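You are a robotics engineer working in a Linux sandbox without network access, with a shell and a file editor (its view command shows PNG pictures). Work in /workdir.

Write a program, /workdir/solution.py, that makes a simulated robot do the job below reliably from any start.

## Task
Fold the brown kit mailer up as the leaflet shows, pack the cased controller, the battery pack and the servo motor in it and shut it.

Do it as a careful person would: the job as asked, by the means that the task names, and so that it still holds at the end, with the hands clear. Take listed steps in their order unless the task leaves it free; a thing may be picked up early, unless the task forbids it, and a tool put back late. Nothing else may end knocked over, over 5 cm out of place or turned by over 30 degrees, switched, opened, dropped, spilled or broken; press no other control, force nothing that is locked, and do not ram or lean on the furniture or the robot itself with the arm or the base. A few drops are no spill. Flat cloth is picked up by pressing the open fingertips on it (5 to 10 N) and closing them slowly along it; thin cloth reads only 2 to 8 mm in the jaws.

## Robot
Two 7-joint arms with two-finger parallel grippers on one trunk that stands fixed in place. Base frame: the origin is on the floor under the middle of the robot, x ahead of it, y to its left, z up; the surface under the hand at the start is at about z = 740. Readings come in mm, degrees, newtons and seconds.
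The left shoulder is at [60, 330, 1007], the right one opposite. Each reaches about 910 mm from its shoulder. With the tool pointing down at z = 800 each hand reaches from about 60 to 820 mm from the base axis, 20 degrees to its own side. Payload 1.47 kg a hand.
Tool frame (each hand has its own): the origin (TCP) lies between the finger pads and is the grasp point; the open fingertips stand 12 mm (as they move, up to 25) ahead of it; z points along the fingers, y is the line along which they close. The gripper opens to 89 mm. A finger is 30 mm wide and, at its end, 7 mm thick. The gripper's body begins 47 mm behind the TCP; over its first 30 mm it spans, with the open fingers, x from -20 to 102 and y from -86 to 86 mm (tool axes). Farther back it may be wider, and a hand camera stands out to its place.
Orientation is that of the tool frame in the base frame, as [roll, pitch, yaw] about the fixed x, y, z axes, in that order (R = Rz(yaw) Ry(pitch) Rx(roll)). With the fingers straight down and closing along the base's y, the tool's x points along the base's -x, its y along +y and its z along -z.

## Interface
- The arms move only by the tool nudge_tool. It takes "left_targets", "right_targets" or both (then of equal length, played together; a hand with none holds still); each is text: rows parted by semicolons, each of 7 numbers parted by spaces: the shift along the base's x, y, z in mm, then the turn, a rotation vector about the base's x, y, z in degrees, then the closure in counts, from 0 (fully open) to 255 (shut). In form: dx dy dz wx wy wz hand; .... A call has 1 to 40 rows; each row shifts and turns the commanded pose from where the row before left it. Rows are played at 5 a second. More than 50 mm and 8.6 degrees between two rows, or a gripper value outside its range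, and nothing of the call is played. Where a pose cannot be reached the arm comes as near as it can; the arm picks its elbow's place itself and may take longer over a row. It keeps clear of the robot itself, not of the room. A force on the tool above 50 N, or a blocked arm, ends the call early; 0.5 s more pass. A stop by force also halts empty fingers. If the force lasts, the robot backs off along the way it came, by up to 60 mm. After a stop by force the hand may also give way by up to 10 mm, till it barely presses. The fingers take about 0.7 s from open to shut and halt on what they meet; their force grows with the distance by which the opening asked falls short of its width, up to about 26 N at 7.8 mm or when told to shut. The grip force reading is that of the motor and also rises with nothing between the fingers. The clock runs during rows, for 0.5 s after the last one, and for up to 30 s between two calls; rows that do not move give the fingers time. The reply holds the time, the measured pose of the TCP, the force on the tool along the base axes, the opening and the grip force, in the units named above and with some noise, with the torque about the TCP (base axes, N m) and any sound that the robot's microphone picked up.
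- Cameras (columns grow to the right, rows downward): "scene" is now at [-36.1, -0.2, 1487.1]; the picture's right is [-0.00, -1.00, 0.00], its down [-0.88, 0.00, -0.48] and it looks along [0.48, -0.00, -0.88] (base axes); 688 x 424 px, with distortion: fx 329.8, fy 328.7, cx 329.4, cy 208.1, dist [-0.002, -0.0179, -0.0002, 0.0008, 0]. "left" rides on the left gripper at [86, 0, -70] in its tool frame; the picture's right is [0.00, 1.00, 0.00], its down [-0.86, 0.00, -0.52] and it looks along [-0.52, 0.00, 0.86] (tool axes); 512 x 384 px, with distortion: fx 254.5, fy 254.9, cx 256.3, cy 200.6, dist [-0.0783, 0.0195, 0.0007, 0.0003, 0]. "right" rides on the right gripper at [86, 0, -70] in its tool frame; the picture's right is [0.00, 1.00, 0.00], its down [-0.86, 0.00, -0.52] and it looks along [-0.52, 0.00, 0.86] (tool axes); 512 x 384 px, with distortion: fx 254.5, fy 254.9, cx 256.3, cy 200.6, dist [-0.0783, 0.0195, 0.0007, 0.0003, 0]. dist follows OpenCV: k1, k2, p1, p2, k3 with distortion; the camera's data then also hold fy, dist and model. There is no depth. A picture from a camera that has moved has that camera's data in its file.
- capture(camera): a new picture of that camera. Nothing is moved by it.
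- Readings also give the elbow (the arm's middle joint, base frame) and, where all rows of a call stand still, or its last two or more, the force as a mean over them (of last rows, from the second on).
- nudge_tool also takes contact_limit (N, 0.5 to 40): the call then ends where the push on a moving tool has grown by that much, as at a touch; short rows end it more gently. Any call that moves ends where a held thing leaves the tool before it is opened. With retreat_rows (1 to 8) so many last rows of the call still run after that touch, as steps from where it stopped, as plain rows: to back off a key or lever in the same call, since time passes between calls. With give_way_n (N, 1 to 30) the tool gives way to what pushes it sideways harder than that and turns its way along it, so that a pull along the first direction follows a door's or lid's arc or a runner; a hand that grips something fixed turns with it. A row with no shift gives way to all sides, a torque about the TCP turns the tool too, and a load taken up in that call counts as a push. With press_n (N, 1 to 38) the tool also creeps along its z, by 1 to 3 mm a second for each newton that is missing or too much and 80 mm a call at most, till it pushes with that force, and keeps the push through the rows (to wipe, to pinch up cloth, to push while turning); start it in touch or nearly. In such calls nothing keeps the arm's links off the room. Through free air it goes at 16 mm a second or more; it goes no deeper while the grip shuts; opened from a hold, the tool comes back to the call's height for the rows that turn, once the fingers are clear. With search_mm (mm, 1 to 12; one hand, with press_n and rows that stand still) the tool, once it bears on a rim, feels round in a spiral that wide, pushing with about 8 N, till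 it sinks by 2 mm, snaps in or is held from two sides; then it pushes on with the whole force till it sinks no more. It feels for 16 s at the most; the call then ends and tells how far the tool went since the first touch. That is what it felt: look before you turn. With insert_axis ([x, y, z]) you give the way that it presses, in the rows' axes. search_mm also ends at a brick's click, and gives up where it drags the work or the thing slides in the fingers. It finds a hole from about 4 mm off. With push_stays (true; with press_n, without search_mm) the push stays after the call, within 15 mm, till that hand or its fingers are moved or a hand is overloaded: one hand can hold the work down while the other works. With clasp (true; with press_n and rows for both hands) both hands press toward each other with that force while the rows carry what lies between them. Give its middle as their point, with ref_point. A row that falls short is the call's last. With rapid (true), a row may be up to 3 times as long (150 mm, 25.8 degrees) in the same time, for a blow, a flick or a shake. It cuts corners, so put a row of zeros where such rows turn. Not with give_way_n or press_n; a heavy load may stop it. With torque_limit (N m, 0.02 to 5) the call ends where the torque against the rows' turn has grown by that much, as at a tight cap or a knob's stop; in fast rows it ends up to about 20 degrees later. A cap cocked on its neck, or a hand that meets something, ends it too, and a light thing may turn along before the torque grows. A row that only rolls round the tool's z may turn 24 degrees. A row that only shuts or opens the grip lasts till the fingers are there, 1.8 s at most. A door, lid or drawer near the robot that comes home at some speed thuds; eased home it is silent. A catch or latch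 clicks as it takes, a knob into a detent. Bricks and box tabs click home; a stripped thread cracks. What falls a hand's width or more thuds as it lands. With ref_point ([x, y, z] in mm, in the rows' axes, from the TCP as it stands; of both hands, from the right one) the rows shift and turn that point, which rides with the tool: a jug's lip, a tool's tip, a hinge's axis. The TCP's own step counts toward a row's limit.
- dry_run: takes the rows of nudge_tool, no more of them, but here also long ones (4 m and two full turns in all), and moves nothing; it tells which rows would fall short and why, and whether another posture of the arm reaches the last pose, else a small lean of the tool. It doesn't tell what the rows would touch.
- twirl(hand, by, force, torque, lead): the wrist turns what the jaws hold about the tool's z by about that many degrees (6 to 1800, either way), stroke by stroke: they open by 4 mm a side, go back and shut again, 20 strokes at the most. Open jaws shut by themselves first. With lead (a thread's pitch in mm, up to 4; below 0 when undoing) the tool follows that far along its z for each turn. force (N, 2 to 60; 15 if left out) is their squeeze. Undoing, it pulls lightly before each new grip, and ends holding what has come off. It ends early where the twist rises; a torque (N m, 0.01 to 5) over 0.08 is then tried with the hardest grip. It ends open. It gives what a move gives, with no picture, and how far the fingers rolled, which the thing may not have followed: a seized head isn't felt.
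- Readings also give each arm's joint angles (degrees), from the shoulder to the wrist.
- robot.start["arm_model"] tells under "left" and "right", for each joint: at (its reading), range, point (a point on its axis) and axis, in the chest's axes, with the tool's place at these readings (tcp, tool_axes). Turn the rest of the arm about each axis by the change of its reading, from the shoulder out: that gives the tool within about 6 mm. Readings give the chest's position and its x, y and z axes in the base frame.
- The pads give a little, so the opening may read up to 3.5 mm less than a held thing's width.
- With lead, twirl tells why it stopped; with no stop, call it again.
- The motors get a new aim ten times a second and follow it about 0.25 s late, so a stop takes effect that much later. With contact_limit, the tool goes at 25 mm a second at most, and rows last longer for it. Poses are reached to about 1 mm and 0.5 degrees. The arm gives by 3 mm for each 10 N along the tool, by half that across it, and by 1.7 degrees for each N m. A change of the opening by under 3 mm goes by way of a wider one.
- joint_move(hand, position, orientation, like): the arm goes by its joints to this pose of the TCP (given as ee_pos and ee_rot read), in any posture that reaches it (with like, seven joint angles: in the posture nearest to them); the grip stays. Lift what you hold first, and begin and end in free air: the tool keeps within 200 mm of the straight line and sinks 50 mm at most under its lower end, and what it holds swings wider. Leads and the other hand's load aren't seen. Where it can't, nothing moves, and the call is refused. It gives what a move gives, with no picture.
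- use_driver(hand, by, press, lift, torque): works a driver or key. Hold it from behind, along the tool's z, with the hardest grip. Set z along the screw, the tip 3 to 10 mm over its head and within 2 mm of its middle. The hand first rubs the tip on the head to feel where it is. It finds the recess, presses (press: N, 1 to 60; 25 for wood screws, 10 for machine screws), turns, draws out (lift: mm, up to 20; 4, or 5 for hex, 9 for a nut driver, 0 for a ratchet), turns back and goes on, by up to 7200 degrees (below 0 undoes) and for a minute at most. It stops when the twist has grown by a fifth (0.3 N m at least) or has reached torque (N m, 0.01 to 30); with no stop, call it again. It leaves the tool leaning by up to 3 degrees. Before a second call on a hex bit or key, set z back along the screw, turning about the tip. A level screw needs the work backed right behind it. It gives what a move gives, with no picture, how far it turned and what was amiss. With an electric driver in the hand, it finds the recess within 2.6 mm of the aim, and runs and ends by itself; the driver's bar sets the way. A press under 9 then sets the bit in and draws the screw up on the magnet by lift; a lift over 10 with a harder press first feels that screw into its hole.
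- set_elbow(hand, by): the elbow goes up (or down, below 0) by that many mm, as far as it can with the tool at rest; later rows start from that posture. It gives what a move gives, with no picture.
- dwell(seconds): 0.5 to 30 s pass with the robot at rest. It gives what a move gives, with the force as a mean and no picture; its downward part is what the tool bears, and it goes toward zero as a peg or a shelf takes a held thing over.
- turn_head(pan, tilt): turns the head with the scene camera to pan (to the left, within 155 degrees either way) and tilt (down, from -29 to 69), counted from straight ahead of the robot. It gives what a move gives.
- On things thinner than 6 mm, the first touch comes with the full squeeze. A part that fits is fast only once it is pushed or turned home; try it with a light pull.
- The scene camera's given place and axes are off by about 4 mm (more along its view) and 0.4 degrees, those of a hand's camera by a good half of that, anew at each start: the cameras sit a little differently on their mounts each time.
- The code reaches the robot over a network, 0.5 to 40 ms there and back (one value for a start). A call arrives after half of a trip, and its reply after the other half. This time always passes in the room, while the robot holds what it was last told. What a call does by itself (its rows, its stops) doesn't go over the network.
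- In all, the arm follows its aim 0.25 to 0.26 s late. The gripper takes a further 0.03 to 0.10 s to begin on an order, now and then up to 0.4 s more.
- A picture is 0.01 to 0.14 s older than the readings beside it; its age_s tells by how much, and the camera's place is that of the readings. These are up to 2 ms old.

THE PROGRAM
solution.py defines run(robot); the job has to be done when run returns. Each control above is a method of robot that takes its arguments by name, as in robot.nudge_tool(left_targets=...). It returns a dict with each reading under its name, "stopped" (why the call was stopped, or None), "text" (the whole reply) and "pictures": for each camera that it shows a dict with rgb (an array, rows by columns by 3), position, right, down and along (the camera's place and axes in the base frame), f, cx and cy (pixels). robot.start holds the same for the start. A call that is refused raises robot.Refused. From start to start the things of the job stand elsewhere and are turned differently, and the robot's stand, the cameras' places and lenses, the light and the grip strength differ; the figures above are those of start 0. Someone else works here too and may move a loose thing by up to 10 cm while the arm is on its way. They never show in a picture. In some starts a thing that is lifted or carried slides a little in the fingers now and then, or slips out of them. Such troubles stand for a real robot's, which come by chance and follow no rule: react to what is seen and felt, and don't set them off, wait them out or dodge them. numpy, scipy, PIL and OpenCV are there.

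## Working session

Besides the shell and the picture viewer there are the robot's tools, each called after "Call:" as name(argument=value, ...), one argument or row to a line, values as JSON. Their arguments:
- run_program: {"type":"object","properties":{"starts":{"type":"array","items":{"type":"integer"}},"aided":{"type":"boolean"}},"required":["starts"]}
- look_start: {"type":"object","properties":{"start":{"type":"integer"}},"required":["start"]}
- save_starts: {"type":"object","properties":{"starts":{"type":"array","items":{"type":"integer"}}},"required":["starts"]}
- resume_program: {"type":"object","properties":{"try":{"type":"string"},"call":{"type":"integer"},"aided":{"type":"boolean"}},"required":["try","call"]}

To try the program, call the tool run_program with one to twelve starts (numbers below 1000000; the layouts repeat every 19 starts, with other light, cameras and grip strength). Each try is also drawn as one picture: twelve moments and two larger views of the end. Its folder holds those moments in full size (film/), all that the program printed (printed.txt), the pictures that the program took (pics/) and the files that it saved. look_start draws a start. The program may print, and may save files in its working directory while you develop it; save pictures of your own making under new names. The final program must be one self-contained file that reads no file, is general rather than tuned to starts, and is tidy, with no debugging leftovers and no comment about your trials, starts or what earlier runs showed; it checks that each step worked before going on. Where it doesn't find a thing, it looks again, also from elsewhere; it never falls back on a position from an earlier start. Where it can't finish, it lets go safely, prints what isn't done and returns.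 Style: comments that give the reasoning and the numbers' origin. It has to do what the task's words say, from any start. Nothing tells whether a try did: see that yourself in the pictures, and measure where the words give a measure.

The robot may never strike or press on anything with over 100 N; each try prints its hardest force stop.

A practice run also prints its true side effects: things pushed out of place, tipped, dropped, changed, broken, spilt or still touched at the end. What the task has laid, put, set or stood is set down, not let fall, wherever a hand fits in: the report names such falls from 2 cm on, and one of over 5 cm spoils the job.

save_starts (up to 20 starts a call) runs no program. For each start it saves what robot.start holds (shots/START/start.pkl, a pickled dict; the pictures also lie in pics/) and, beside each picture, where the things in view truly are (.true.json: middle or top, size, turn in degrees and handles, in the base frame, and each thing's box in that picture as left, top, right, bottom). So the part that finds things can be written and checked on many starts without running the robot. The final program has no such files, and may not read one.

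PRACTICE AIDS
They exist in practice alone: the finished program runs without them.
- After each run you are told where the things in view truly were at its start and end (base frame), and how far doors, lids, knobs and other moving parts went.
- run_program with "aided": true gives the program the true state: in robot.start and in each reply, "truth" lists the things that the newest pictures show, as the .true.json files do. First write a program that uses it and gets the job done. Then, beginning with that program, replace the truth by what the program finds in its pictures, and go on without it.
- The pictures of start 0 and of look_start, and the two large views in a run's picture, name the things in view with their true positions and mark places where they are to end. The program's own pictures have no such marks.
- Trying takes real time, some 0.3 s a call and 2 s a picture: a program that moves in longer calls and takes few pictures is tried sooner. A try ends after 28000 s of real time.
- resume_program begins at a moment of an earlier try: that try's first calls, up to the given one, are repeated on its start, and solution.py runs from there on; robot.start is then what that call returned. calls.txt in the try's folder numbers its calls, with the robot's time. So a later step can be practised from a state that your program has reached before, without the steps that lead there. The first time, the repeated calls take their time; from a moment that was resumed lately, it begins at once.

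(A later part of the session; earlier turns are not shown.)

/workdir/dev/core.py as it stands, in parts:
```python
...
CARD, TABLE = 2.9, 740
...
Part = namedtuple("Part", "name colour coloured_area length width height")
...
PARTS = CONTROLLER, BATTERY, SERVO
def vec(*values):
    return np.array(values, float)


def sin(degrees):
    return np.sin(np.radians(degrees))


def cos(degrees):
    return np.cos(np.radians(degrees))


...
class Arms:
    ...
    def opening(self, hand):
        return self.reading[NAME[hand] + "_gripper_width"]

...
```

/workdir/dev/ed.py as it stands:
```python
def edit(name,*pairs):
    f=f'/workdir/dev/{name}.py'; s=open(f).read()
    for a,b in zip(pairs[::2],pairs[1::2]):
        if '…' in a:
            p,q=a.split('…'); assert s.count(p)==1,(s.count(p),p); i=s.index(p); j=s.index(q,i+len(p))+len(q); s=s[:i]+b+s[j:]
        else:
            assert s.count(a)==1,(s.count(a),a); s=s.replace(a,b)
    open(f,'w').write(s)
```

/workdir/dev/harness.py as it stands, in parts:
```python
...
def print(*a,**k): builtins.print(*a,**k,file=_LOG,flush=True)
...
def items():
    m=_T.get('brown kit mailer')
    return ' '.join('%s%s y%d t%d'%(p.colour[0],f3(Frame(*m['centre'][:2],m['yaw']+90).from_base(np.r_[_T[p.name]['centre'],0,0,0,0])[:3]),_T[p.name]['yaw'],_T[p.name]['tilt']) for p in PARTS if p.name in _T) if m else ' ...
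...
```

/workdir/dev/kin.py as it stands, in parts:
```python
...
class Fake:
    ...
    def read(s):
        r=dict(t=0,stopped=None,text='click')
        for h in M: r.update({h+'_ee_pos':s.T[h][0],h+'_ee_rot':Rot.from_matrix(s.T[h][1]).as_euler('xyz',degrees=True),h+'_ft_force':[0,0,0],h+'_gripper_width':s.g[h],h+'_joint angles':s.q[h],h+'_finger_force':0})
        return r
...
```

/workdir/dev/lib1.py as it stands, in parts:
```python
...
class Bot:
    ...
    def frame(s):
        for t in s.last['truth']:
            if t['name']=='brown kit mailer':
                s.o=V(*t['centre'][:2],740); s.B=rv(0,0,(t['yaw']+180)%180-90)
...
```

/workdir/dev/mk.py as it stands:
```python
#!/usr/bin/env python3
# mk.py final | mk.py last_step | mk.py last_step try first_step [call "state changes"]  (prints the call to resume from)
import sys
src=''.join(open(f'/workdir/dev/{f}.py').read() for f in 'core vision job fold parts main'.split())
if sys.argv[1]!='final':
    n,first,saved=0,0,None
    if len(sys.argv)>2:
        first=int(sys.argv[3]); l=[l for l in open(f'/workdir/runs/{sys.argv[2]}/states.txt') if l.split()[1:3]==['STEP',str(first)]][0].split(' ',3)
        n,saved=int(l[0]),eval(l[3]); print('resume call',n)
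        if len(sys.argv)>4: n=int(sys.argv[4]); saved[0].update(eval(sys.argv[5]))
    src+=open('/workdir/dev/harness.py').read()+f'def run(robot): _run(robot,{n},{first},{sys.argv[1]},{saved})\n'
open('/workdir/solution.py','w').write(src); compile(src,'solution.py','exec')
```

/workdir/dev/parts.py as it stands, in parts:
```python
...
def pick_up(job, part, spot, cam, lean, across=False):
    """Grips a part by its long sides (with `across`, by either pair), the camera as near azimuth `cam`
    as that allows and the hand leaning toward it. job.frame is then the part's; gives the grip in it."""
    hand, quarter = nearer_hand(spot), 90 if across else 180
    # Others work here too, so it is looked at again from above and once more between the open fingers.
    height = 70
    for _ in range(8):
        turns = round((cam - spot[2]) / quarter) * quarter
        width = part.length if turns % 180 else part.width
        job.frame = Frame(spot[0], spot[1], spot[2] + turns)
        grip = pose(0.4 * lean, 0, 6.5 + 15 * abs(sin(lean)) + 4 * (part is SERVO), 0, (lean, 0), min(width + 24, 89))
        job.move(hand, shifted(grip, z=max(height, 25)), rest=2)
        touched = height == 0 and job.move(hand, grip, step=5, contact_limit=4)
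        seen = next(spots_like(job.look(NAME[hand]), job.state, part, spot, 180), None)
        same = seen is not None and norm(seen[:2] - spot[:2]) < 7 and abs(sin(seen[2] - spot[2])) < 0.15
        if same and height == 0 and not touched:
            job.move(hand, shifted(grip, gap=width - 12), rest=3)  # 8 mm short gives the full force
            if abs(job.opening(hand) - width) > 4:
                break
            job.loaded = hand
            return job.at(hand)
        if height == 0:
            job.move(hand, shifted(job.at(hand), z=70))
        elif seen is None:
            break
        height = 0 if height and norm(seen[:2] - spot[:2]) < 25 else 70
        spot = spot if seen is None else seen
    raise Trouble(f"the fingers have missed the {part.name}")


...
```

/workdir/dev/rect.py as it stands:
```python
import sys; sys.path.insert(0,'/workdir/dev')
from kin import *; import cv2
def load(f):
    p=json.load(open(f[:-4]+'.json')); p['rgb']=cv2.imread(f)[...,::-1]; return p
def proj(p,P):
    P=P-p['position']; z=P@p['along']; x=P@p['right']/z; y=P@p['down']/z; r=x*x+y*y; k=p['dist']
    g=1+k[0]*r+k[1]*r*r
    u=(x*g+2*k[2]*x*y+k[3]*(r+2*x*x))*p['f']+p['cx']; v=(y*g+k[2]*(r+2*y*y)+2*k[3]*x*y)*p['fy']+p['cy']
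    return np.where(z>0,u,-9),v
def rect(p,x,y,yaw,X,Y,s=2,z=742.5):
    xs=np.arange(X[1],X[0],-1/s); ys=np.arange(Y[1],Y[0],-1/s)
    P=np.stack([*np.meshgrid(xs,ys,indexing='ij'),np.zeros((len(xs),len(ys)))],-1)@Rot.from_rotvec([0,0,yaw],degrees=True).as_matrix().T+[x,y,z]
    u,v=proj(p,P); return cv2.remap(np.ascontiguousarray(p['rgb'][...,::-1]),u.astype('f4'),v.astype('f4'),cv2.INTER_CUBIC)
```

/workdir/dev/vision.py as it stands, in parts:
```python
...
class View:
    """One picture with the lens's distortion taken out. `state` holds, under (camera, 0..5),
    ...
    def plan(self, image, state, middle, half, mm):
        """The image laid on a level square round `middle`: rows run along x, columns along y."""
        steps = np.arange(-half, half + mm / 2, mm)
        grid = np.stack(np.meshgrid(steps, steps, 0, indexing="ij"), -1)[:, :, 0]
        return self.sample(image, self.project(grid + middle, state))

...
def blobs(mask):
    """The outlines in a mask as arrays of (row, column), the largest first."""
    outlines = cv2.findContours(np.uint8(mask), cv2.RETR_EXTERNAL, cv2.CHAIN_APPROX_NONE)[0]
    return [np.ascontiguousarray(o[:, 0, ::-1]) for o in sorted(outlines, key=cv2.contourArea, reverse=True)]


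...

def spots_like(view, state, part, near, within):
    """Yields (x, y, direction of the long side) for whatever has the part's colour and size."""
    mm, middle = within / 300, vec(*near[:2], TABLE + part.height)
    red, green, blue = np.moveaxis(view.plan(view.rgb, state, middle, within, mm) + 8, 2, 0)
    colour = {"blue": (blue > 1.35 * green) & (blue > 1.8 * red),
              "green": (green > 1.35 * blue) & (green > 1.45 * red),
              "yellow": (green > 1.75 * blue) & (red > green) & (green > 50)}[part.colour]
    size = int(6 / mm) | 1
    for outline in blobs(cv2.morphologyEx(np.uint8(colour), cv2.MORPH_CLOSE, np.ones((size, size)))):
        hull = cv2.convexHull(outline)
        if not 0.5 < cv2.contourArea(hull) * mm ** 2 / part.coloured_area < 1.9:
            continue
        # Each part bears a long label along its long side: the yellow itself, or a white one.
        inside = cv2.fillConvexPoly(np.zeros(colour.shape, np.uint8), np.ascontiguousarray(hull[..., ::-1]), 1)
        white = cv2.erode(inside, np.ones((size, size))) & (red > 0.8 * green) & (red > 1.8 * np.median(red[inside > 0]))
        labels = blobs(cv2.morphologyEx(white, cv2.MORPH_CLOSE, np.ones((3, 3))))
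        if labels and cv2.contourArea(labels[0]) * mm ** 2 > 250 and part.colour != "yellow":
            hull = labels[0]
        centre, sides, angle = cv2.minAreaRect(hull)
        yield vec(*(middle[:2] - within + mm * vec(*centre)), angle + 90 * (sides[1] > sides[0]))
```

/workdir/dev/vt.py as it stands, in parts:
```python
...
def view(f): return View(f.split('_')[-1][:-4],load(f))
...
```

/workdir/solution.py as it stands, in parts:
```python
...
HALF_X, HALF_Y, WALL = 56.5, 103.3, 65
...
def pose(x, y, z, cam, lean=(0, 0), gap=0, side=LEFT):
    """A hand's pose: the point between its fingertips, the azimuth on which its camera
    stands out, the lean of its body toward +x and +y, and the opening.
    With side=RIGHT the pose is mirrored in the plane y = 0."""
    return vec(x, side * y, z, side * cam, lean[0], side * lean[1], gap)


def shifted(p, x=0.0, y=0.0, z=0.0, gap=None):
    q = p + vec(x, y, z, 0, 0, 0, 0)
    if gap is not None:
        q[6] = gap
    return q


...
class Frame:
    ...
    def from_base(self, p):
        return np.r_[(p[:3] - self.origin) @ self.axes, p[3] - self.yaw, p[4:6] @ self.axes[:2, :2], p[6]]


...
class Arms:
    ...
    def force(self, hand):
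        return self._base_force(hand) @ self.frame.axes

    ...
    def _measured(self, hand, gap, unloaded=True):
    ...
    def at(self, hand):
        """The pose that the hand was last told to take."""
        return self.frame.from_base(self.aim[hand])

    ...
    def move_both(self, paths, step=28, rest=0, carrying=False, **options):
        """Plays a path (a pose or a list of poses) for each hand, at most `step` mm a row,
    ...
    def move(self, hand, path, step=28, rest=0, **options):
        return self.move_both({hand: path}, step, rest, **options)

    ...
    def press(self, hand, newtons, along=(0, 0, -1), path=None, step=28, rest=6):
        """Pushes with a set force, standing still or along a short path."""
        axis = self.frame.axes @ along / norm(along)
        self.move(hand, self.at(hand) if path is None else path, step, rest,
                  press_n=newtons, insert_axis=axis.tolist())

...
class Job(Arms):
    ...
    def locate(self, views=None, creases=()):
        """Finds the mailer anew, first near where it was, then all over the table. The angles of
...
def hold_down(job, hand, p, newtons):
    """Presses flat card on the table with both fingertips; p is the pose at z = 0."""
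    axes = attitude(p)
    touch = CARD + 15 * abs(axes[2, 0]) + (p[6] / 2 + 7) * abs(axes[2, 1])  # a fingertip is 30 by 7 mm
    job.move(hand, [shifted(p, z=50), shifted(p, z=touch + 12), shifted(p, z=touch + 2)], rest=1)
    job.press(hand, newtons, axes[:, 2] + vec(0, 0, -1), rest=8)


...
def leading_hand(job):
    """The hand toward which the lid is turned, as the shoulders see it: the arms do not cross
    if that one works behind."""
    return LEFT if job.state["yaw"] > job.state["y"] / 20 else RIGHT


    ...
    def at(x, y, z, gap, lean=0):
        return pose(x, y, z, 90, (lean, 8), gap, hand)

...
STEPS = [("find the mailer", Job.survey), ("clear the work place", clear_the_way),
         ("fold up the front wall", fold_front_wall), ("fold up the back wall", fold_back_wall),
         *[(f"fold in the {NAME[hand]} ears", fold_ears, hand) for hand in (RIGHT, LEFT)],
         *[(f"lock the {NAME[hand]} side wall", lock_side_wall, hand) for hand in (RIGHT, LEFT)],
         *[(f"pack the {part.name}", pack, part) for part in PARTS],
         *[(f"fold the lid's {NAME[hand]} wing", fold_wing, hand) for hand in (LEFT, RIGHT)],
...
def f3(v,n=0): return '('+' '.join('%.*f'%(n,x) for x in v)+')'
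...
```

View /tmp/m.png

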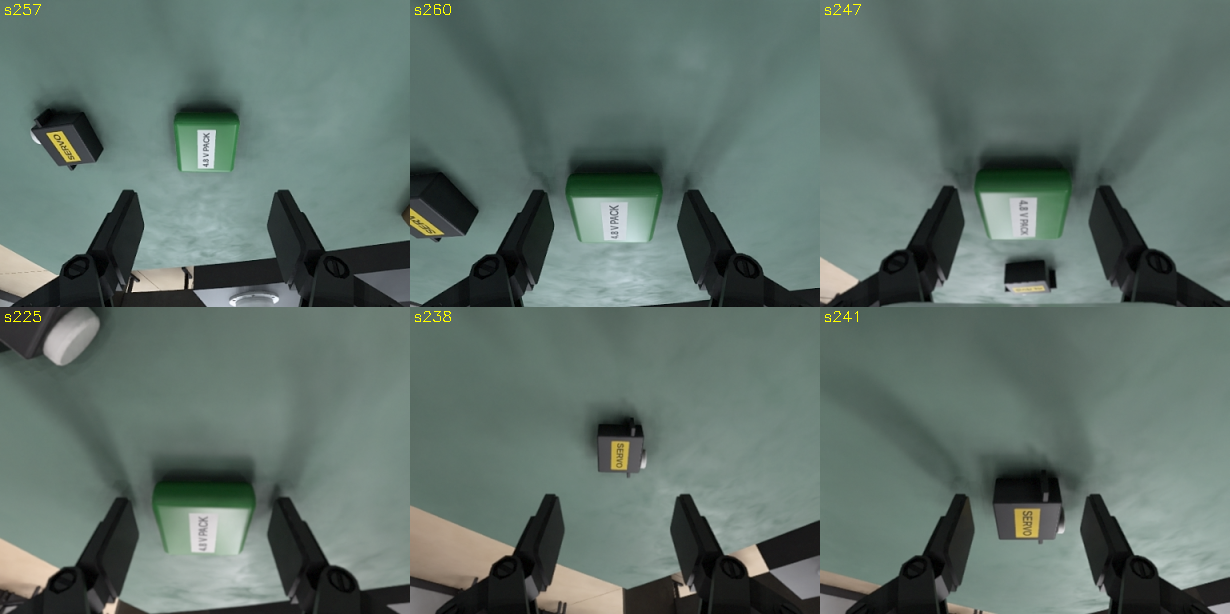

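View /tmp/m2.png

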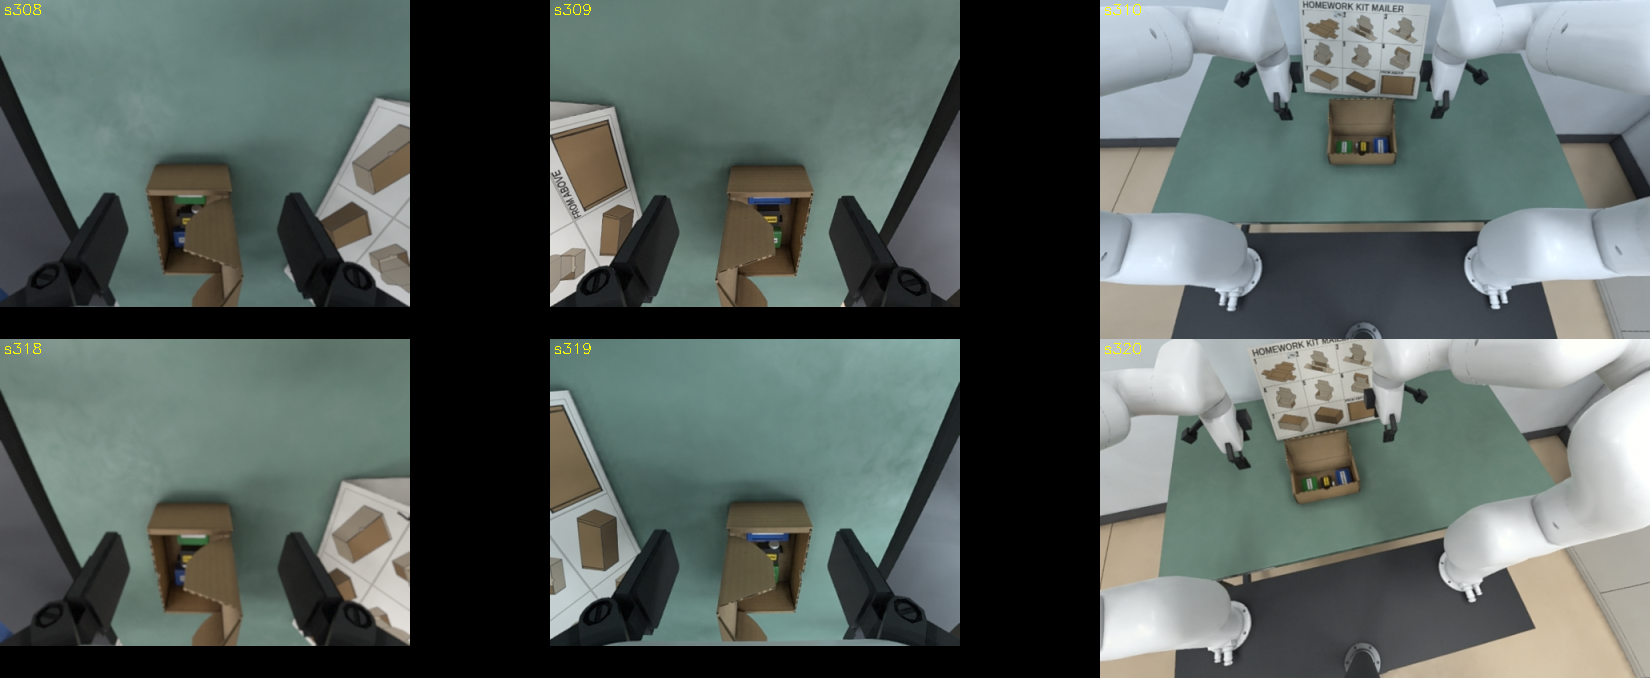

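```bash
cd /workdir; for s in 0 1 3 4; do echo "# $s"; awk '/^== 2/{f=1} /^== 3/{f=0} f' runs/055_start$s/log.txt | grep -B3 -A1 -E "lift_edge" | grep -v "^--" | head -14 | cut -c1-110; done; echo; awk '/^== 6/{f=1} /TROUBLE/{if(f)exit} f' runs/055_start5/log.txt | tail -9 | cut -c1-150
```

```text
# 0
45 t76 fold_front_w l(-93 26 6) F 
46 t78 fold_front_w l(-93 25 2) F 
47 t80 fold_front_w l(-90 27 2) F(-5.9 -0.7 2.0) box(328 76 741 y-2 t0)
50 t85 lift_edge l(-60 28 35) F box(330 76 741 y-3 t0) row 9 (left hand): the held thing left the tool; the co
!! TROUBLE the card's edge has slipped off the finger
64 t114 fold_front_w l(-96 24 5) F 
65 t116 fold_front_w l(-96 24 2) F 
66 t118 fold_front_w l(-91 25 2) F(-2.8 -0.2 2.5) 
67 t122 lift_edge l(-84 27 35) F(-8.8 0.7 0.5) w61.4 F=5 B=9 box(334 78 750 y-3 t9)
68 t126 lift_edge l(-63 27 90) F(-6.8 2.5 2.0) w61.4 F=8 B=26 lo=1 box(339 77 767 y-3 t27)
69 t130 fold_front_w l(-63 27 90) F(-7.0 2.6 2.2) w61.4 
71 t134 fold_front_w l(-133 25 16) F 
72 t135 fold_front_w l(-131 26 4) F 
73 t137 fold_front_w l(-128 26 4) F(-6.9 -1.3 0.9) 
# 1
62 t96 fold_front_w r(-97 -26 4) F 
63 t98 fold_front_w r(-97 -26 2) F(-0.9 -0.4 1.2) box(374 -22 741 y5 t0)
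64 t100 fold_front_w r(-96 -26 1) F(-11.6 0.2 3.9) w62.3 
65 t104 lift_edge r(-47 -25 38) F box(374 -22 742 y5 t0)
!! TROUBLE the card's edge has slipped off the finger
79 t132 fold_front_w r(-94 -26 4) F 
80 t134 fold_front_w r(-94 -25 2) F(0.1 -0.3 1.5) 
81 t136 fold_front_w r(-90 -26 2) F(-4.7 0.2 2.2) box(373 -22 741 y5 t0)
82 t140 lift_edge r(-83 -28 35) F(-9.1 -1.0 0.8) w61.7 F=5 B=9 box(377 -23 750 y5 t9)
83 t144 lift_edge r(-62 -27 91) F(-7.8 -3.1 2.9) w62.0 F=8 B=27 ro=1 box(383 -22 768 y5 t27)
84 t148 fold_front_w r(-62 -27 91) F(-8.6 -3.1 3.2) w62.0 
86 t152 fold_front_w r(-131 -24 17) F 
87 t153 fold_front_w r(-133 -25 5) F 
88 t155 fold_front_w r(-128 -27 4) F(-6.1 -0.1 0.6) box(377 -23 748 y5 t6)
# 3
56 t92 fold_front_w r(-93 -27 4) F 
57 t94 fold_front_w r(-93 -27 2) F(0.0 -0.3 1.4) 
58 t96 fold_front_w r(-90 -27 2) F(-5.0 0.7 1.7) w61.3 box(382 -105 741 y28 t0)
61 t101 lift_edge r(-62 -27 35) F box(384 -105 742 y28 t0) row 10 (right hand): the held thing left the tool; 
!! TROUBLE the card's edge has slipped off the finger
75 t131 fold_front_w r(-95 -27 5) F 
76 t133 fold_front_w r(-95 -26 2) F(-0.6 0.6 1.2) 
77 t135 fold_front_w r(-90 -26 2) F(-3.2 -0.0 2.6) w61.2 
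78 t139 lift_edge r(-86 -27 34) F(-9.2 -1.5 0.8) w62.8 F=5 B=9 box(385 -105 750 y28 t9)
79 t143 lift_edge r(-64 -27 90) F(-7.7 -1.4 2.5) w62.8 F=8 B=27 ro=1 box(390 -103 767 y28 t27)
80 t147 fold_front_w r(-64 -27 90) F(-8.2 -1.6 2.8) w62.8 
82 t151 fold_front_w r(-131 -26 16) F 
83 t152 fold_front_w r(-131 -25 5) F 
84 t154 fold_front_w r(-131 -26 3) F(-6.9 -0.2 0.7) box(385 -106 747 y28 t6)
# 4
67 t104 fold_front_w r(-97 -26 3) F box(370 -93 742 y7 t0)
68 t106 fold_front_w r(-96 -25 2) F(0.6 -0.2 2.1) 
69 t108 fold_front_w r(-91 -26 2) F(-2.0 -0.1 2.7) box(370 -93 741 y7 t0)
70 t112 lift_edge r(-84 -28 34) F(-8.8 -1.8 0.7) w61.1 F=5 B=9 box(373 -95 750 y7 t9)
71 t116 lift_edge r(-64 -28 89) F(-7.4 -1.8 2.3) w61.1 F=9 B=26 box(379 -94 767 y7 t26)
72 t120 fold_front_w r(-64 -28 90) F(-7.8 -1.7 2.7) w61.1 
74 t124 fold_front_w r(-131 -25 18) F 
75 t125 fold_front_w r(-132 -26 3) F 
76 t127 fold_front_w r(-129 -27 2) F(-6.7 1.3 0.5) 
77 t131 lift_edge r(-122 -27 37) F(-8.8 0.5 1.9) B=16 ro=1 box(376 -95 758 y7 t17)
78 t135 lift_edge r(-92 -27 94) F(-4.9 -1.2 1.8) F=6 B=36 box(384 -94 775 y7 t36)
79 t138 fold_front_w r(-91 -27 94) F(-4.8 -1.3 1.9) 

154 t368 raise_side_w r(-21 -110 113) F F=83 tk=4 rfe=90 rbe=90 ro=90 rt=5 ri=4 box(438 0 742 y0 t1)
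155 t371 raise_side_w r(-18 -88 71) F(1.0 -0.8 1.8) rt=78 ri=12 box(439 1 742 y0 t1)
156 t374 lock_side_wa r(-19 -90 16) F(0.7 1.3 1.0) F=84 lid=3 rt=90 ri=66 box(440 -1 742 y1 t1)
157 t377 lock_side_wa r(-19 -100 18) F w9.0 rt=69 ri=111 box(440 0 743 y0 t1)
158 t380 lock_side_wa r(-20 -100 17) F(-0.4 -1.0 5.2) w9.0 box(439 0 742 y0 t0)
159 t384 lock_side_wa r(-19 -100 11) F(-2.0 0.0 6.3) w10.3 ri=110 box(441 0 742 y1 t1)
160 t387 lock_side_wa r(-20 -99 75) F B=90 rfe=82 rbe=86 ro=50 rt=50 ri=67 box(443 -2 743 y0 t1)
161 t389 lock_side_wa r(-18 -97 71) F(-1.4 0.6 11.1) rfe=85 ro=51 rt=49 ri=69 box(444 0 742 y1 t0)
162 t391 lock_side_wa r(-41 -242 176) F(-1.1 -0.3 -0.9) tk=3 rfe=82 ri=65 box(444 -2 743 y0 t1)
```

```bash
cd /workdir; cat dev/vt.py; cat > /tmp/t.py <<'E'
exec(open('/workdir/dev/vt.py').read())
import json
ims=[]
for f in ['055_start5/s257','055_start5/s260','055_start1/s247','055_start6/s225']:
    p=json.load(open(f'runs/{f}.json')); p['rgb']=cv2.imread(f'runs/{f}.png')[...,::-1]
    v=View(p['camera'],p); red,green,blue=np.moveaxis(v.rgb+8,2,0)
    m=(green > 1.35 * blue) & (green > 1.45 * red)
    g=(2*green-red-blue)/(2*green+red+blue)
    im=np.uint8(v.rgb).copy(); im[m]=(255,0,0)
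    ims.append(np.vstack([im[120:330,156:356],np.dstack([np.uint8(np.clip(g*1000,0,255))]*3)[120:330,156:356]]))
cv2.imwrite('/tmp/m.png',np.hstack(ims)[...,::-1])
E
python3 /tmp/t.py
```

```text
import sys,time; sys.path.insert(0,'/workdir/dev')
from rect import *
exec(open('/workdir/dev/core.py').read()); exec(open('/workdir/dev/vision.py').read())
def view(f): return View(f.split('_')[-1][:-4],load(f))
def draw(v,st,reach=3,k=2,crop=None):
    im=cv2.resize(np.uint8(255*(v.rgb[...,::-1]/255).clip(0,1)**.7),None,fx=k,fy=k,interpolation=cv2.INTER_CUBIC)
    for s in corners(st): cv2.polylines(im,[cv2.convexHull(np.int32(16*((v.project(s,st)+.5)*k-.5)))],True,(255,255,0),1,cv2.LINE_AA,4)
    for p in v.edges(st,reach)[4]: cv2.circle(im,tuple(np.int32(16*((p+.5)*k-.5))),24,(0,0,255),-1,cv2.LINE_AA,4)
    return im
CAM={(c,i):(s if i<3 else s/10) for c,s in (('scene',3),('left',1.8),('right',1.8)) for i in range(6)}
```

View /tmp/m.png

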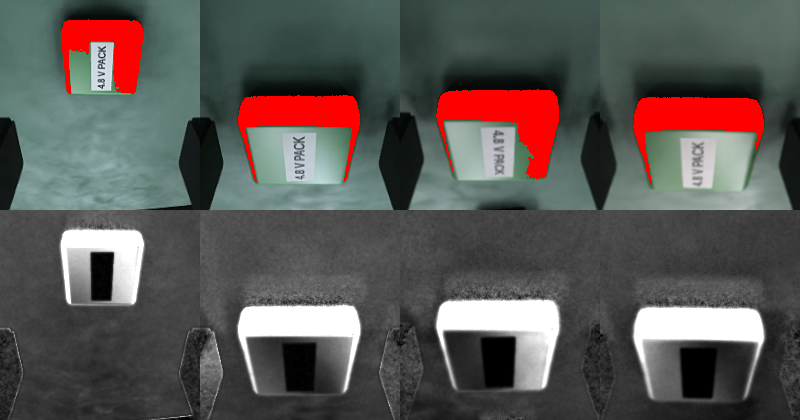

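```bash
cd /workdir; cp dev/vision.py /tmp/vision_old.py; python3 - <<'E'
import sys; sys.path.insert(0,'dev')
from ed import edit
edit('vision','''        # The floor has the card's colour, so only…        self.card = (redness > 0.16) & (top > 0)
''','''        # The floor and the leaflet's drawings have the card's colour too, so only what is seen
        # within the table's outline and borders on the table counts.
        top = cv2.morphologyEx(np.uint8(self.table), cv2.MORPH_OPEN, np.ones((5, 5)))
        border = cv2.dilate(top, np.ones((7, 7))) > 0
        if top.any():
            cv2.fillConvexPoly(top, cv2.convexHull(cv2.findNonZero(top)), 1)
        patches = cv2.connectedComponents(top & (redness > 0.16))[1]
        self.card = (patches > 0) & np.isin(patches, patches[border])
''','''        white = cv2.erode(inside…        labels = blobs(''','''        # Glare makes a case as bright as its label, but not as colourless.
        inside = cv2.erode(inside, np.ones((size, size)))
        palest, usual = np.percentile(tint[inside > 0], (8, 60))
        white = inside & (tint < palest + 0.3 * (usual - palest))
        labels = blobs(''','''    size = int(6 / mm) | 1
''','''    tint = cv2.blur(np.log(blue / red if part.colour == "blue" else green ** 2 / (red * blue)), (3, 3))
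    size = int(6 / mm) | 1
''')
E
cat > /tmp/t.py <<'E'
exec(open('/workdir/dev/vt.py').read())
import json,glob,re
new=spots_like
O={}; exec(open('/workdir/dev/core.py').read()+open('/tmp/vision_old.py').read(),O); old=O['spots_like']
def ld(f):
    p=json.load(open(f+'.json')); p['rgb']=cv2.imread(f+'.png')[...,::-1]; return View(p['camera'],p)
# scene shots
E={}
for n in range(38):
    v=view(f'shots/{n}/pics/000_scene.png'); t=json.load(open(f'shots/{n}/pics/000_scene.true.json')); t=t if isinstance(t,list) else t['things']; T={x['name']:x for x in t}
    for p in PARTS:
        if p.name not in T: continue
        for k,f in(('old',old),('new',new)):
            s=[x for x in f(v,{},p,(500,0),690) if norm(x[:2]-T[p.name]['centre'][:2])<30]
            if s: E.setdefault((p.colour,k),[]).append((norm(s[0][:2]-T[p.name]['centre'][:2]),abs((s[0][2]-T[p.name]['yaw']+90)%180-90)))
for k,e in sorted(E.items()): print(k,len(e),np.percentile(e,(50,90,100),axis=0).T.round(1).tolist())
for d in sorted(glob.glob('runs/055_*')):
    L=open(d+'/log.txt').read(); o=[]
    for n in re.findall(r'^(\d+) t\d+ pick_up',L,re.M):
        f=f'{d}/s{int(n)+1}'
        if not glob.glob(f+'.png'): continue
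        v=ld(f); c=v.position+v.axes[2]*(755-v.position[2])/v.axes[2][2]
        for p in PARTS:
            for s in new(v,{},p,c,180):
                if norm(s[:2]-c[:2])<60: o.append('%s%d,%d,%d'%(p.colour[0],*s[:2],s[2]%180))
    print(d[9:],*o[:20])
E
python3 /tmp/t.py
```

```text
('blue', 'new') 38 [[6.1, 11.2, 17.8], [0.8, 3.0, 5.0]]
('blue', 'old') 38 [[6.3, 11.1, 17.2], [0.7, 3.0, 5.0]]
('green', 'new') 37 [[6.8, 12.8, 21.8], [0.7, 2.7, 16.2]]
('green', 'old') 37 [[6.7, 12.6, 21.8], [0.8, 2.5, 16.2]]
('yellow', 'new') 37 [[6.7, 11.3, 17.5], [1.0, 4.3, 6.0]]
('yellow', 'old') 37 [[6.7, 11.3, 17.5], [1.0, 4.3, 6.0]]
start0 g406,345,8 g406,345,9 b285,-392,125 b284,-391,125 g401,400,9 g405,400,9 y503,346,83 y503,347,83
start1 g547,233,0 g618,173,178 g619,173,0 y411,287,101 y411,286,101 b415,-421,48 b415,-421,48 g543,358,178 g548,365,0 g543,358,178 g548,365,178 g543,358,178 g549,364,178 g543,358,178 g548,365,0 g543,358,178 g550,365,177 g544,358,178 g547,365,178 y422,363,99
start14 g680,242,61 g678,242,60 y490,296,34 y488,295,34 b590,-349,176 b586,-349,176 g680,413,61 g678,411,61 y498,359,33 y495,357,33
start2 b663,-154,71 b593,-207,72 b593,-207,72 b622,-360,72 b621,-361,72 g456,408,133 g457,407,133 y594,461,133 y594,461,132 y592,461,135 y592,461,135
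start3 g407,163,143 g407,163,143 y306,238,60 y306,238,59 b379,-390,68 b378,-390,68 g403,359,143 g405,357,143 y522,361,59 y522,361,59
start4 b609,-281,130 b609,-281,130 g471,208,19 g470,208,19 y566,174,58 y566,174,58 b598,-361,130 b597,-361,129 g478,354,20 g477,354,20 y598,357,58 y596,356,58
start5 b504,-211,175 b503,-211,175 y729,187,175 y730,187,176 b497,-360,174 b532,-429,174 b529,-429,174 g567,344,165 g569,343,167 g567,344,165 g570,343,167 g567,345,166 g569,343,167 g567,344,165 g569,344,168 g567,344,165 g569,343,167 g567,345,165 g569,343,167 g567,344,165
start6 g462,193,158 g464,192,158 y578,224,110 y577,226,110 b443,-525,174 b447,-526,174 g463,362,159 g472,356,102 g459,362,158 g472,357,104 g458,362,158 g467,357,159 g463,362,159 g471,357,102 g463,362,158 g467,356,158 g463,362,159 g466,355,158 g462,362,159 g468,355,158
```

```bash
cd /workdir; python3 - <<'E'
exec(open('/workdir/dev/vt.py').read().replace("exec(open('/workdir/dev/vision.py').read())","exec(open('/workdir/dev/vision.py').read().replace('        yield vec','        print(part.colour,np.round(np.array(sides)*mm,1)); yield vec'))"))
import json,glob,re
def ld(f):
    p=json.load(open(f+'.json')); p['rgb']=cv2.imread(f+'.png')[...,::-1]; return View(p['camera'],p)
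d='runs/055_start4'
for n in re.findall(r'^(\d+) t\d+ pick_up',open(d+'/log.txt').read(),re.M)[:12]:
        f=f'{d}/s{int(n)+1}'
        if not glob.glob(f+'.png'): continue
        v=ld(f); c=v.position+v.axes[2]*(755-v.position[2])/v.axes[2][2]
        for p in PARTS: list(spots_like(v,{},p,c,90))
E
```

```text
blue [14.5 52.3]
blue [14.3 52.3]
green [40.4 14.3]
green [40.5 14.3]
yellow [31.  14.3]
yellow [31.8 15.5]
yellow [31.6 14.9]
```

```bash
cd /workdir; python3 - <<'E'
import sys; sys.path.insert(0,'dev')
from ed import edit
s=open('dev/vision.py').read(); s=s[:s.index('def spots_like')]+'''def label_near(view, state, part, near):
    """Each part bears a label, 15 mm wide, along its middle. Gives its x, y and direction."""
    mm, half, best = 0.8, 52, (-np.inf,)
    red, green, blue = np.moveaxis(np.log(view.plan(view.rgb, state, near, half, mm) + 8), 2, 0)
    # Glare makes a case as bright as its label, but a trace of its tint stays.
    tint = cv2.blur({"blue": blue - red, "green": 2 * green - red - blue, "yellow": blue - green}[part.colour], (3, 3))
    tint = np.log(np.maximum(tint - np.percentile(tint[45:-45, 45:-45], 10), 0) + 0.15)
    x, y = mm * np.mgrid[-40:41, -40:41]
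    for angle in range(0, 180, 2):
        outside = np.maximum(abs(x * cos(angle) + y * sin(angle)) - part.label / 2,
                             abs(y * cos(angle) - x * sin(angle)) - 7.5)
        label = np.clip(0.5 - outside, 0, 1)
        ring = np.clip(4.5 - outside, 0, 1) - label
        score = cv2.matchTemplate(np.float32(tint), np.float32(ring / ring.sum() - label / label.sum()), cv2.TM_CCORR)
        best = max(best, (score.max(), *np.unravel_index(score.argmax(), score.shape), angle))
    return vec(*(near[:2] - half + mm * (40 + vec(*best[1:3]))), best[3])


def spots_like(view, state, part, near, within):
    """Yields (x, y, direction of the long side) for whatever has the part's colour and size."""
    mm, middle = within / 300, vec(*near[:2], TABLE + part.height)
    red, green, blue = np.moveaxis(view.plan(view.rgb, state, middle, within, mm) + 8, 2, 0)
    colour = {"blue": (blue > 1.35 * green) & (blue > 1.8 * red),
              "green": (green > 1.35 * blue) & (green > 1.45 * red),
              "yellow": (green > 1.75 * blue) & (red > green) & (green > 50)}[part.colour]
    size = int(6 / mm) | 1
    for outline in blobs(cv2.morphologyEx(np.uint8(colour), cv2.MORPH_CLOSE, np.ones((size, size)))):
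        hull = cv2.convexHull(outline)
        if 0.4 < cv2.contourArea(hull) * mm ** 2 / part.coloured_area < 1.9:
            yield label_near(view, state, part, middle + vec(*(mm * vec(*cv2.minAreaRect(hull)[0]) - within), 0))
'''
open('dev/vision.py','w').write(s)
edit('core','Part = namedtuple…20)\n','''Part = namedtuple("Part", "name colour coloured_area label length width height")
CONTROLLER = Part("cased controller", "blue", 72 * 46, 53, 72, 46, 18)
BATTERY = Part("battery pack", "green", 56 * 52, 41, 56, 52, 17)
SERVO = Part("servo motor", "yellow", 32 * 15, 32, 54, 43, 20)
''')
edit('parts','''        same = seen is not None and norm(seen[:2] - spot[:2]) < 7 and abs(sin(seen[2] - spot[2])) < 0.15''','''        same = seen is not None and norm(seen[:2] - spot[:2]) < 10 and abs(sin(seen[2] - spot[2])) < 0.2''',
'if abs(job.opening(hand) - width) > 4:','if not width - 8 < job.opening(hand) < width + 2:')
E
sed -i 's/\*o\[:20\]/*o[-14:]/' /tmp/t.py; time python3 /tmp/t.py
```

```text
('blue', 'new') 38 [[6.0, 11.6, 17.3], [1.0, 1.0, 2.0]]
('blue', 'old') 38 [[6.3, 11.1, 17.2], [0.7, 3.0, 5.0]]
('green', 'new') 38 [[6.2, 11.3, 20.9], [1.0, 2.0, 7.0]]
('green', 'old') 37 [[6.7, 12.6, 21.8], [0.8, 2.5, 16.2]]
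('yellow', 'new') 37 [[8.8, 12.2, 17.3], [1.0, 3.4, 73.0]]
('yellow', 'old') 37 [[6.7, 11.3, 17.5], [1.0, 4.3, 6.0]]
start0 g406,345,8 g406,345,10 b285,-393,126 b284,-391,126 g402,399,10 g402,399,10 y503,346,84 y503,347,84
start1 g544,358,178 g546,358,0 g543,358,178 g546,358,0 g544,358,178 g545,358,178 g543,358,178 g546,358,0 g544,358,0 g546,359,0 g544,358,178 g546,358,0 y422,363,100 y421,364,100
start14 g680,243,62 g678,243,62 y490,296,34 y488,295,34 b590,-349,176 b587,-349,178 g680,414,62 g678,410,62 y498,359,34 y495,357,34
start2 b663,-154,72 b593,-207,72 b593,-208,72 b622,-360,72 b621,-361,72 g457,407,134 g458,407,134 y594,461,134 y594,461,134 y592,461,136 y592,461,136
start3 g407,163,142 g407,163,142 y306,238,60 y306,238,60 b379,-390,68 b378,-391,68 g403,359,144 g404,358,144 y522,361,60 y522,361,60
start4 b609,-281,130 b609,-281,130 g472,209,20 g471,208,20 y566,174,58 y566,174,58 b598,-361,130 b597,-361,130 g478,355,20 g478,354,20 y598,357,58 y596,356,58
start5 g567,344,166 g571,343,166 g568,344,166 g570,343,166 g567,344,166 g570,343,166 g567,344,166 g570,343,166 g568,344,166 g570,343,166 g568,344,166 g570,343,166 g568,344,166 g570,343,166
start6 g459,362,158 g464,360,158 g463,362,158 g465,361,158 g463,362,158 g464,360,158 g463,362,158 g464,361,158 g463,362,158 g465,361,158 g463,362,158 g464,361,158 y582,361,110 y583,359,110
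real	0m51.282s
user	0m45.871s
sys	0m5.123s
```

```bash
cd /workdir; python3 - <<'E'
import sys; sys.path.insert(0,'dev')
from ed import edit
edit('vision','''    red, green, blue = np.moveaxis(np.log(view.plan…(3, 3))
''','''    red, green, blue = np.moveaxis(cv2.blur(view.plan(view.rgb, state, near, half, mm), (3, 3)) + 8, 2, 0)
    # Glare makes a case as bright as its label, but a trace of its tint stays.
    tint = {"blue": np.log(blue / red), "green": np.log(green ** 2 / (red * blue)),
            "yellow": (blue - red) / 1000}[part.colour]
''')
E
sed -i 's/^for d in sorted(glob.glob(.runs.055_\*.))/for d in ["runs\/055_start2","runs\/055_start3"]/' /tmp/t.py; python3 /tmp/t.py | grep -v old
cat > dev/e8.py <<'E'

def catch_trials(job):
    holder = leading_hand(job); hand, lever = -holder, 121 + HALF_X; y=26
    hold = pose(82, hand * (y - 6), 0, 0, (22, 0), 70)
    job.move_both({holder: pose(70, 120, 110, 0, (12, 0), 70, holder), hand: shifted(pose(-94, y, 0, -90, (-3, 0), 60, hand), 20, hand * 60, 120)})
    for k in range(20):
        v='ABCD'[k%4]
        if k%3==0:
            if k: job.move(holder,[shifted(job.at(holder),z=2,gap=78)]*3+[shifted(job.at(holder),z=40,gap=78)]); job.locate()
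            hold_down(job, holder, hold, 24)
        job.locate()
        gap,lean={'A':(60,3),'B':(60,5),'C':(60,5),'D':(40,7)}[v]
        catch = pose(-124+gap/2, y, 0, -90, (-lean, 0), gap, hand)
        def st(): p=job.frame.from_base(job._measured(hand,job.opening(hand),False)); return '%s L%.1f F%s'%(f3(p[[0,2]]-(gap/2,gap/2*sin(-p[4])),1),p[4],f3(job.force(hand)[[0,2]]))
        try:
            job.move(hand, [shifted(catch, z=z) for z in (25, 15, 5.5)], rest=1)
            job.press(hand, 2); a=st()
            job.press(hand, 2, path=shifted(job.at(hand), 6), step=1, rest=2); b=st(); c=''
            if v in 'CD': job.press(hand, 9, (1,0,-.5)); c=st()
            angles=np.r_[np.zeros(4),.2,.4,.8,1.5,2.5,3.8,5.1]
            path=[shifted(job.at(hand), lever*(1-cos(t)),0,lever*sin(t)) for t in angles]
            job.press(hand,10,(1,0,0),path,rest=2)
            print('TRIAL',v,'ok  ' if job.force(hand)[0]<-3 else 'SLIP',a,'|',b,'|',c,'|',st())
        except Trouble as e: print('TRIAL',v,e)
        job.move(hand,[shifted(catch,-12,0,job.at(hand)[2]),shifted(catch,-12,0,30)])
STEPS[2]=('trials',catch_trials)
E
dev/mk.py 3; cat dev/e8.py >> solution.py
```

```text
('blue', 'new') 38 [[6.0, 11.6, 17.3], [1.0, 1.0, 2.0]]
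('green', 'new') 38 [[6.2, 11.3, 20.9], [1.0, 2.0, 7.0]]
('yellow', 'new') 37 [[6.7, 11.4, 17.5], [1.0, 2.0, 3.0]]
start2 b663,-154,72 b593,-207,72 b593,-208,72 b622,-360,72 b621,-361,72 g456,407,134 g458,407,134 y594,461,134 y594,461,134 y592,461,136 y592,461,136
start3 g407,163,142 g407,163,142 y306,238,60 y306,238,60 b379,-390,68 b378,-391,68 g403,359,144 g404,359,144 y522,361,60 y522,361,60
```

Call:
run_program(
  starts=[0,3],
  aided=true,
)

```text
start 0: the program ran to its end; ended at 335 s after 197 calls; force stops 0; side effects: kit box back is still touched; picture: runs/056_start0/film.png
truly, at the start (base frame, mm): brown kit mailer middle [328.0, 77.0, 741.0], turned -92.0 degrees; cased controller middle [285.0, -394.0, 749.0], turned 126.0 degrees; brown kit mailer inside top [332.0, 76.0, 743.0], turned -92.0 degrees; battery pack middle [404.0, 343.0, 748.0], turned -171.0 degrees; servo motor middle [507.0, 344.0, 750.0], turned -96.0 degrees; brown kit mailer right back ear middle [411.0, -51.0, 742.0], turned to 0.0 degrees (shut 90.0, open 0.0); brown kit mailer right lid wing middle [500.0, -45.0, 741.0], turned to 0.0 degrees (shut 90.0, open 0.0); brown kit mailer right outer wall middle [323.0, -59.0, 742.0], turned to 0.0 degrees (shut 90.0, open 0.0); brown kit mailer right wall top middle [322.0, -95.0, 742.0], turned to 0.0 degrees (shut 90.0, open 0.0); brown kit mailer right inner wall middle [321.0, -130.0, 742.0], turned to 0.0 degrees (shut 90.0, open 0.0); brown kit mailer left inner wall middle [335.0, 284.0, 742.0], turned to 0.0 degrees (shut 90.0, open 0.0); brown kit mailer left wall top middle [333.0, 248.0, 742.0], turned to 0.0 degrees (shut 90.0, open 0.0); brown kit mailer lid middle [504.0, 71.0, 741.0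], turned to -0.0 degrees (shut 90.0, open 0.0); brown kit mailer back wall middle [417.0, 74.0, 741.0], turned to -0.0 degrees (shut 90.0, open 0.0); brown kit mailer left outer wall middle [332.0, 213.0, 741.0], turned to 0.0 degrees (shut 90.0, open 0.0); brown kit mailer left back ear middle [419.0, 199.0, 741.0], turned to 0.0 degrees (shut 90.0, open 0.0)
truly, at the end (base frame, mm): brown kit mailer middle [344.0, 91.0, 742.0], turned -96.0 degrees; cased controller middle [285.0, -394.0, 749.0], turned 126.0 degrees; brown kit mailer inside top [348.0, 90.0, 743.0], turned -96.0 degrees; battery pack middle [400.0, 397.0, 748.0], turned -172.0 degrees; servo motor middle [507.0, 344.0, 750.0], turned -96.0 degrees; brown kit mailer back wall middle [433.0, 82.0, 741.0], turned to -0.0 degrees (shut 90.0, open 0.0); brown kit mailer front wall middle [256.0, 99.0, 742.0], turned to -0.0 degrees (shut 90.0, open 0.0); brown kit mailer lid middle [520.0, 73.0, 741.0], turned to 0.1 degrees (shut 90.0, open 0.0); brown kit mailer left back ear middle [444.0, 206.0, 742.0], turned to 0.2 degrees (shut 90.0, open 0.0); brown kit mailer left front ear middle [269.0, 224.0, 742.0], turned to 0.0 degrees (shut 90.0, open 0.0); brown kit mailer left lid wing middle [531.0, 189.0, 742.0], turned to 0.2 degrees (shut 90.0, open 0.0); brown kit mailer right back ear middle [419.0, -42.0, 742.0], turned to 0.2 degrees (shut 90.0, open 0.0); brown kit mailer left outer wall middle [358.0, 226.0, 742.0], turned to 0.2 degrees (shut 90.0, open 0.0); brown kit mailer right front ear middle [245.0, -25.0, 742.0], turned to 0.0 degrees (shut 90.0, open 0.0); brown kit mailer right lid wing middle [509.0, -42.0, 742.0], turned to 0.2 degrees (shut 90.0, open 0.0); brown kit mailer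 tuck flap middle [603.0, 65.0, 742.0], turned to -0.0 degrees (shut 90.0, open 0.0)
truly, parts that move: brown kit mailer right back ear turns from 90 (shut) to 0 (open) degrees: 0 at the start, 0 to 0.2 on the way, 0.2 at the end; brown kit mailer right lid wing turns from 90 (shut) to 0 (open) degrees: 0 at the start, 0 to 0.2 on the way, 0.2 at the end; brown kit mailer right outer wall turns from 90 (shut) to 0 (open) degrees: 0 at the start, 0 to 0.1 on the way, 0.1 at the end; brown kit mailer right wall top turns from 90 (shut) to 0 (open) degrees: 0 at the start, 0 to 0 on the way, -0 at the end; brown kit mailer right inner wall turns from 90 (shut) to 0 (open) degrees: 0 at the start, 0 to 0 on the way, -0 at the end; brown kit mailer left inner wall turns from 90 (shut) to 0 (open) degrees: 0 at the start, 0 to 0 on the way, 0 at the end; brown kit mailer left wall top turns from 90 (shut) to 0 (open) degrees: 0 at the start, 0 to 0 on the way, -0 at the end; brown kit mailer lid turns from 90 (shut) to 0 (open) degrees: -0 at the start, -0 to 0.1 on the way, 0.1 at the end

start 3: the program ran to its end; ended at 357 s after 209 calls; force stops 0; side effects: kit box back is still touched; picture: runs/056_start3/film.png
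truly, at the start (base frame, mm): brown kit mailer middle [382.0, -105.0, 741.0], turned -62.0 degrees; cased controller middle [378.0, -387.0, 749.0], turned 69.0 degrees; brown kit mailer inside top [386.0, -103.0, 743.0], turned -62.0 degrees; battery pack middle [405.0, 164.0, 748.0], turned -37.0 degrees; servo motor middle [304.0, 238.0, 750.0], turned 60.0 degrees; brown kit mailer left lid wing middle [484.0, 80.0, 741.0], turned to 0.0 degrees (shut 90.0, open 0.0); brown kit mailer tuck flap middle [612.0, 16.0, 741.0], turned to -0.0 degrees (shut 90.0, open 0.0); brown kit mailer right outer wall middle [445.0, -225.0, 741.0], turned to -0.0 degrees (shut 90.0, open 0.0); brown kit mailer right front ear middle [363.0, -256.0, 741.0], turned to -0.0 degrees (shut 90.0, open 0.0); brown kit mailer right wall top middle [462.0, -257.0, 741.0], turned to 0.0 degrees (shut 90.0, open 0.0); brown kit mailer left back ear middle [402.0, 47.0, 741.0], turned to 0.0 degrees (shut 90.0, open 0.0); brown kit mailer right inner wall middle [479.0, -288.0, 741.0], turned to 0.0 degrees (shut 90.0, open 0.0); brown kit mailer lid middle [538.0, -23.0, 741.0], turned to -0.0 degrees (shut 90.0, open 0.0); brown kit mailer right back ear middle [518.0, -175.0, 741.0], turned to 0.0 degrees (shut 90.0, open 0.0); brown kit mailer front wall middle [304.0, -146.0, 741.0], turned to 0.0 degrees (shut 90.0, open 0.0); brown kit mailer back wall middle [461.0, -63.0, 741.0], turned to -0.0 degrees (shut 90.0, open 0.0)
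truly, at the end (base frame, mm): brown kit mailer middle [415.0, -95.0, 742.0], turned -62.0 degrees; cased controller middle [378.0, -387.0, 749.0], turned 69.0 degrees; brown kit mailer inside top [419.0, -93.0, 743.0], turned -62.0 degrees; battery pack middle [400.0, 360.0, 748.0], turned -38.0 degrees; servo motor middle [519.0, 359.0, 750.0], turned 60.0 degrees; brown kit mailer back wall middle [494.0, -53.0, 741.0], turned to 0.0 degrees (shut 90.0, open 0.0); brown kit mailer front wall middle [337.0, -137.0, 742.0], turned to 1.1 degrees (shut 90.0, open 0.0); brown kit mailer lid middle [571.0, -13.0, 741.0], turned to 0.1 degrees (shut 90.0, open 0.0); brown kit mailer right back ear middle [551.0, -165.0, 742.0], turned to 0.1 degrees (shut 90.0, open 0.0); brown kit mailer right front ear middle [397.0, -247.0, 742.0], turned to 0.0 degrees (shut 90.0, open 0.0); brown kit mailer right lid wing middle [626.0, -115.0, 742.0], turned to 0.2 degrees (shut 90.0, open 0.0); brown kit mailer left back ear middle [434.0, 56.0, 742.0], turned to 0.2 degrees (shut 90.0, open 0.0); brown kit mailer right outer wall middle [479.0, -215.0, 742.0], turned to 0.2 degrees (shut 90.0, open 0.0); brown kit mailer left front ear middle [279.0, -26.0, 742.0], turned to 0.0 degrees (shut 90.0, open 0.0); brown kit mailer left lid wing middle [517.0, 90.0, 742.0], turned to 0.2 degrees (shut 90.0, open 0.0); brown kit mailer tuck flap middle [645.0, 27.0, 742.0], turned to -0.0 degrees (shut 90.0, open 0.0)
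truly, parts that move: brown kit mailer left lid wing turns from 90 (shut) to 0 (open) degrees: 0 at the start, 0 to 0.2 on the way, 0.2 at the end; brown kit mailer tuck flap turns from 90 (shut) to 0 (open) degrees: -0 at the start, -0 to -0 on the way, -0 at the end; brown kit mailer right outer wall turns from 90 (shut) to 0 (open) degrees: -0 at the start, -0 to 0.3 on the way, 0.2 at the end; brown kit mailer right front ear turns from 90 (shut) to 0 (open) degrees: -0 at the start, -0 to -0 on the way, 0 at the end; brown kit mailer right wall top turns from 90 (shut) to 0 (open) degrees: 0 at the start, 0 to 0 on the way, -0 at the end; brown kit mailer left back ear turns from 90 (shut) to 0 (open) degrees: 0 at the start, 0 to 0.2 on the way, 0.2 at the end; brown kit mailer right inner wall turns from 90 (shut) to 0 (open) degrees: 0 at the start, 0 to 0 on the way, 0 at the end; brown kit mailer lid turns from 90 (shut) to 0 (open) degrees: -0 at the start, -0 to 0.3 on the way, 0.1 at the end
```

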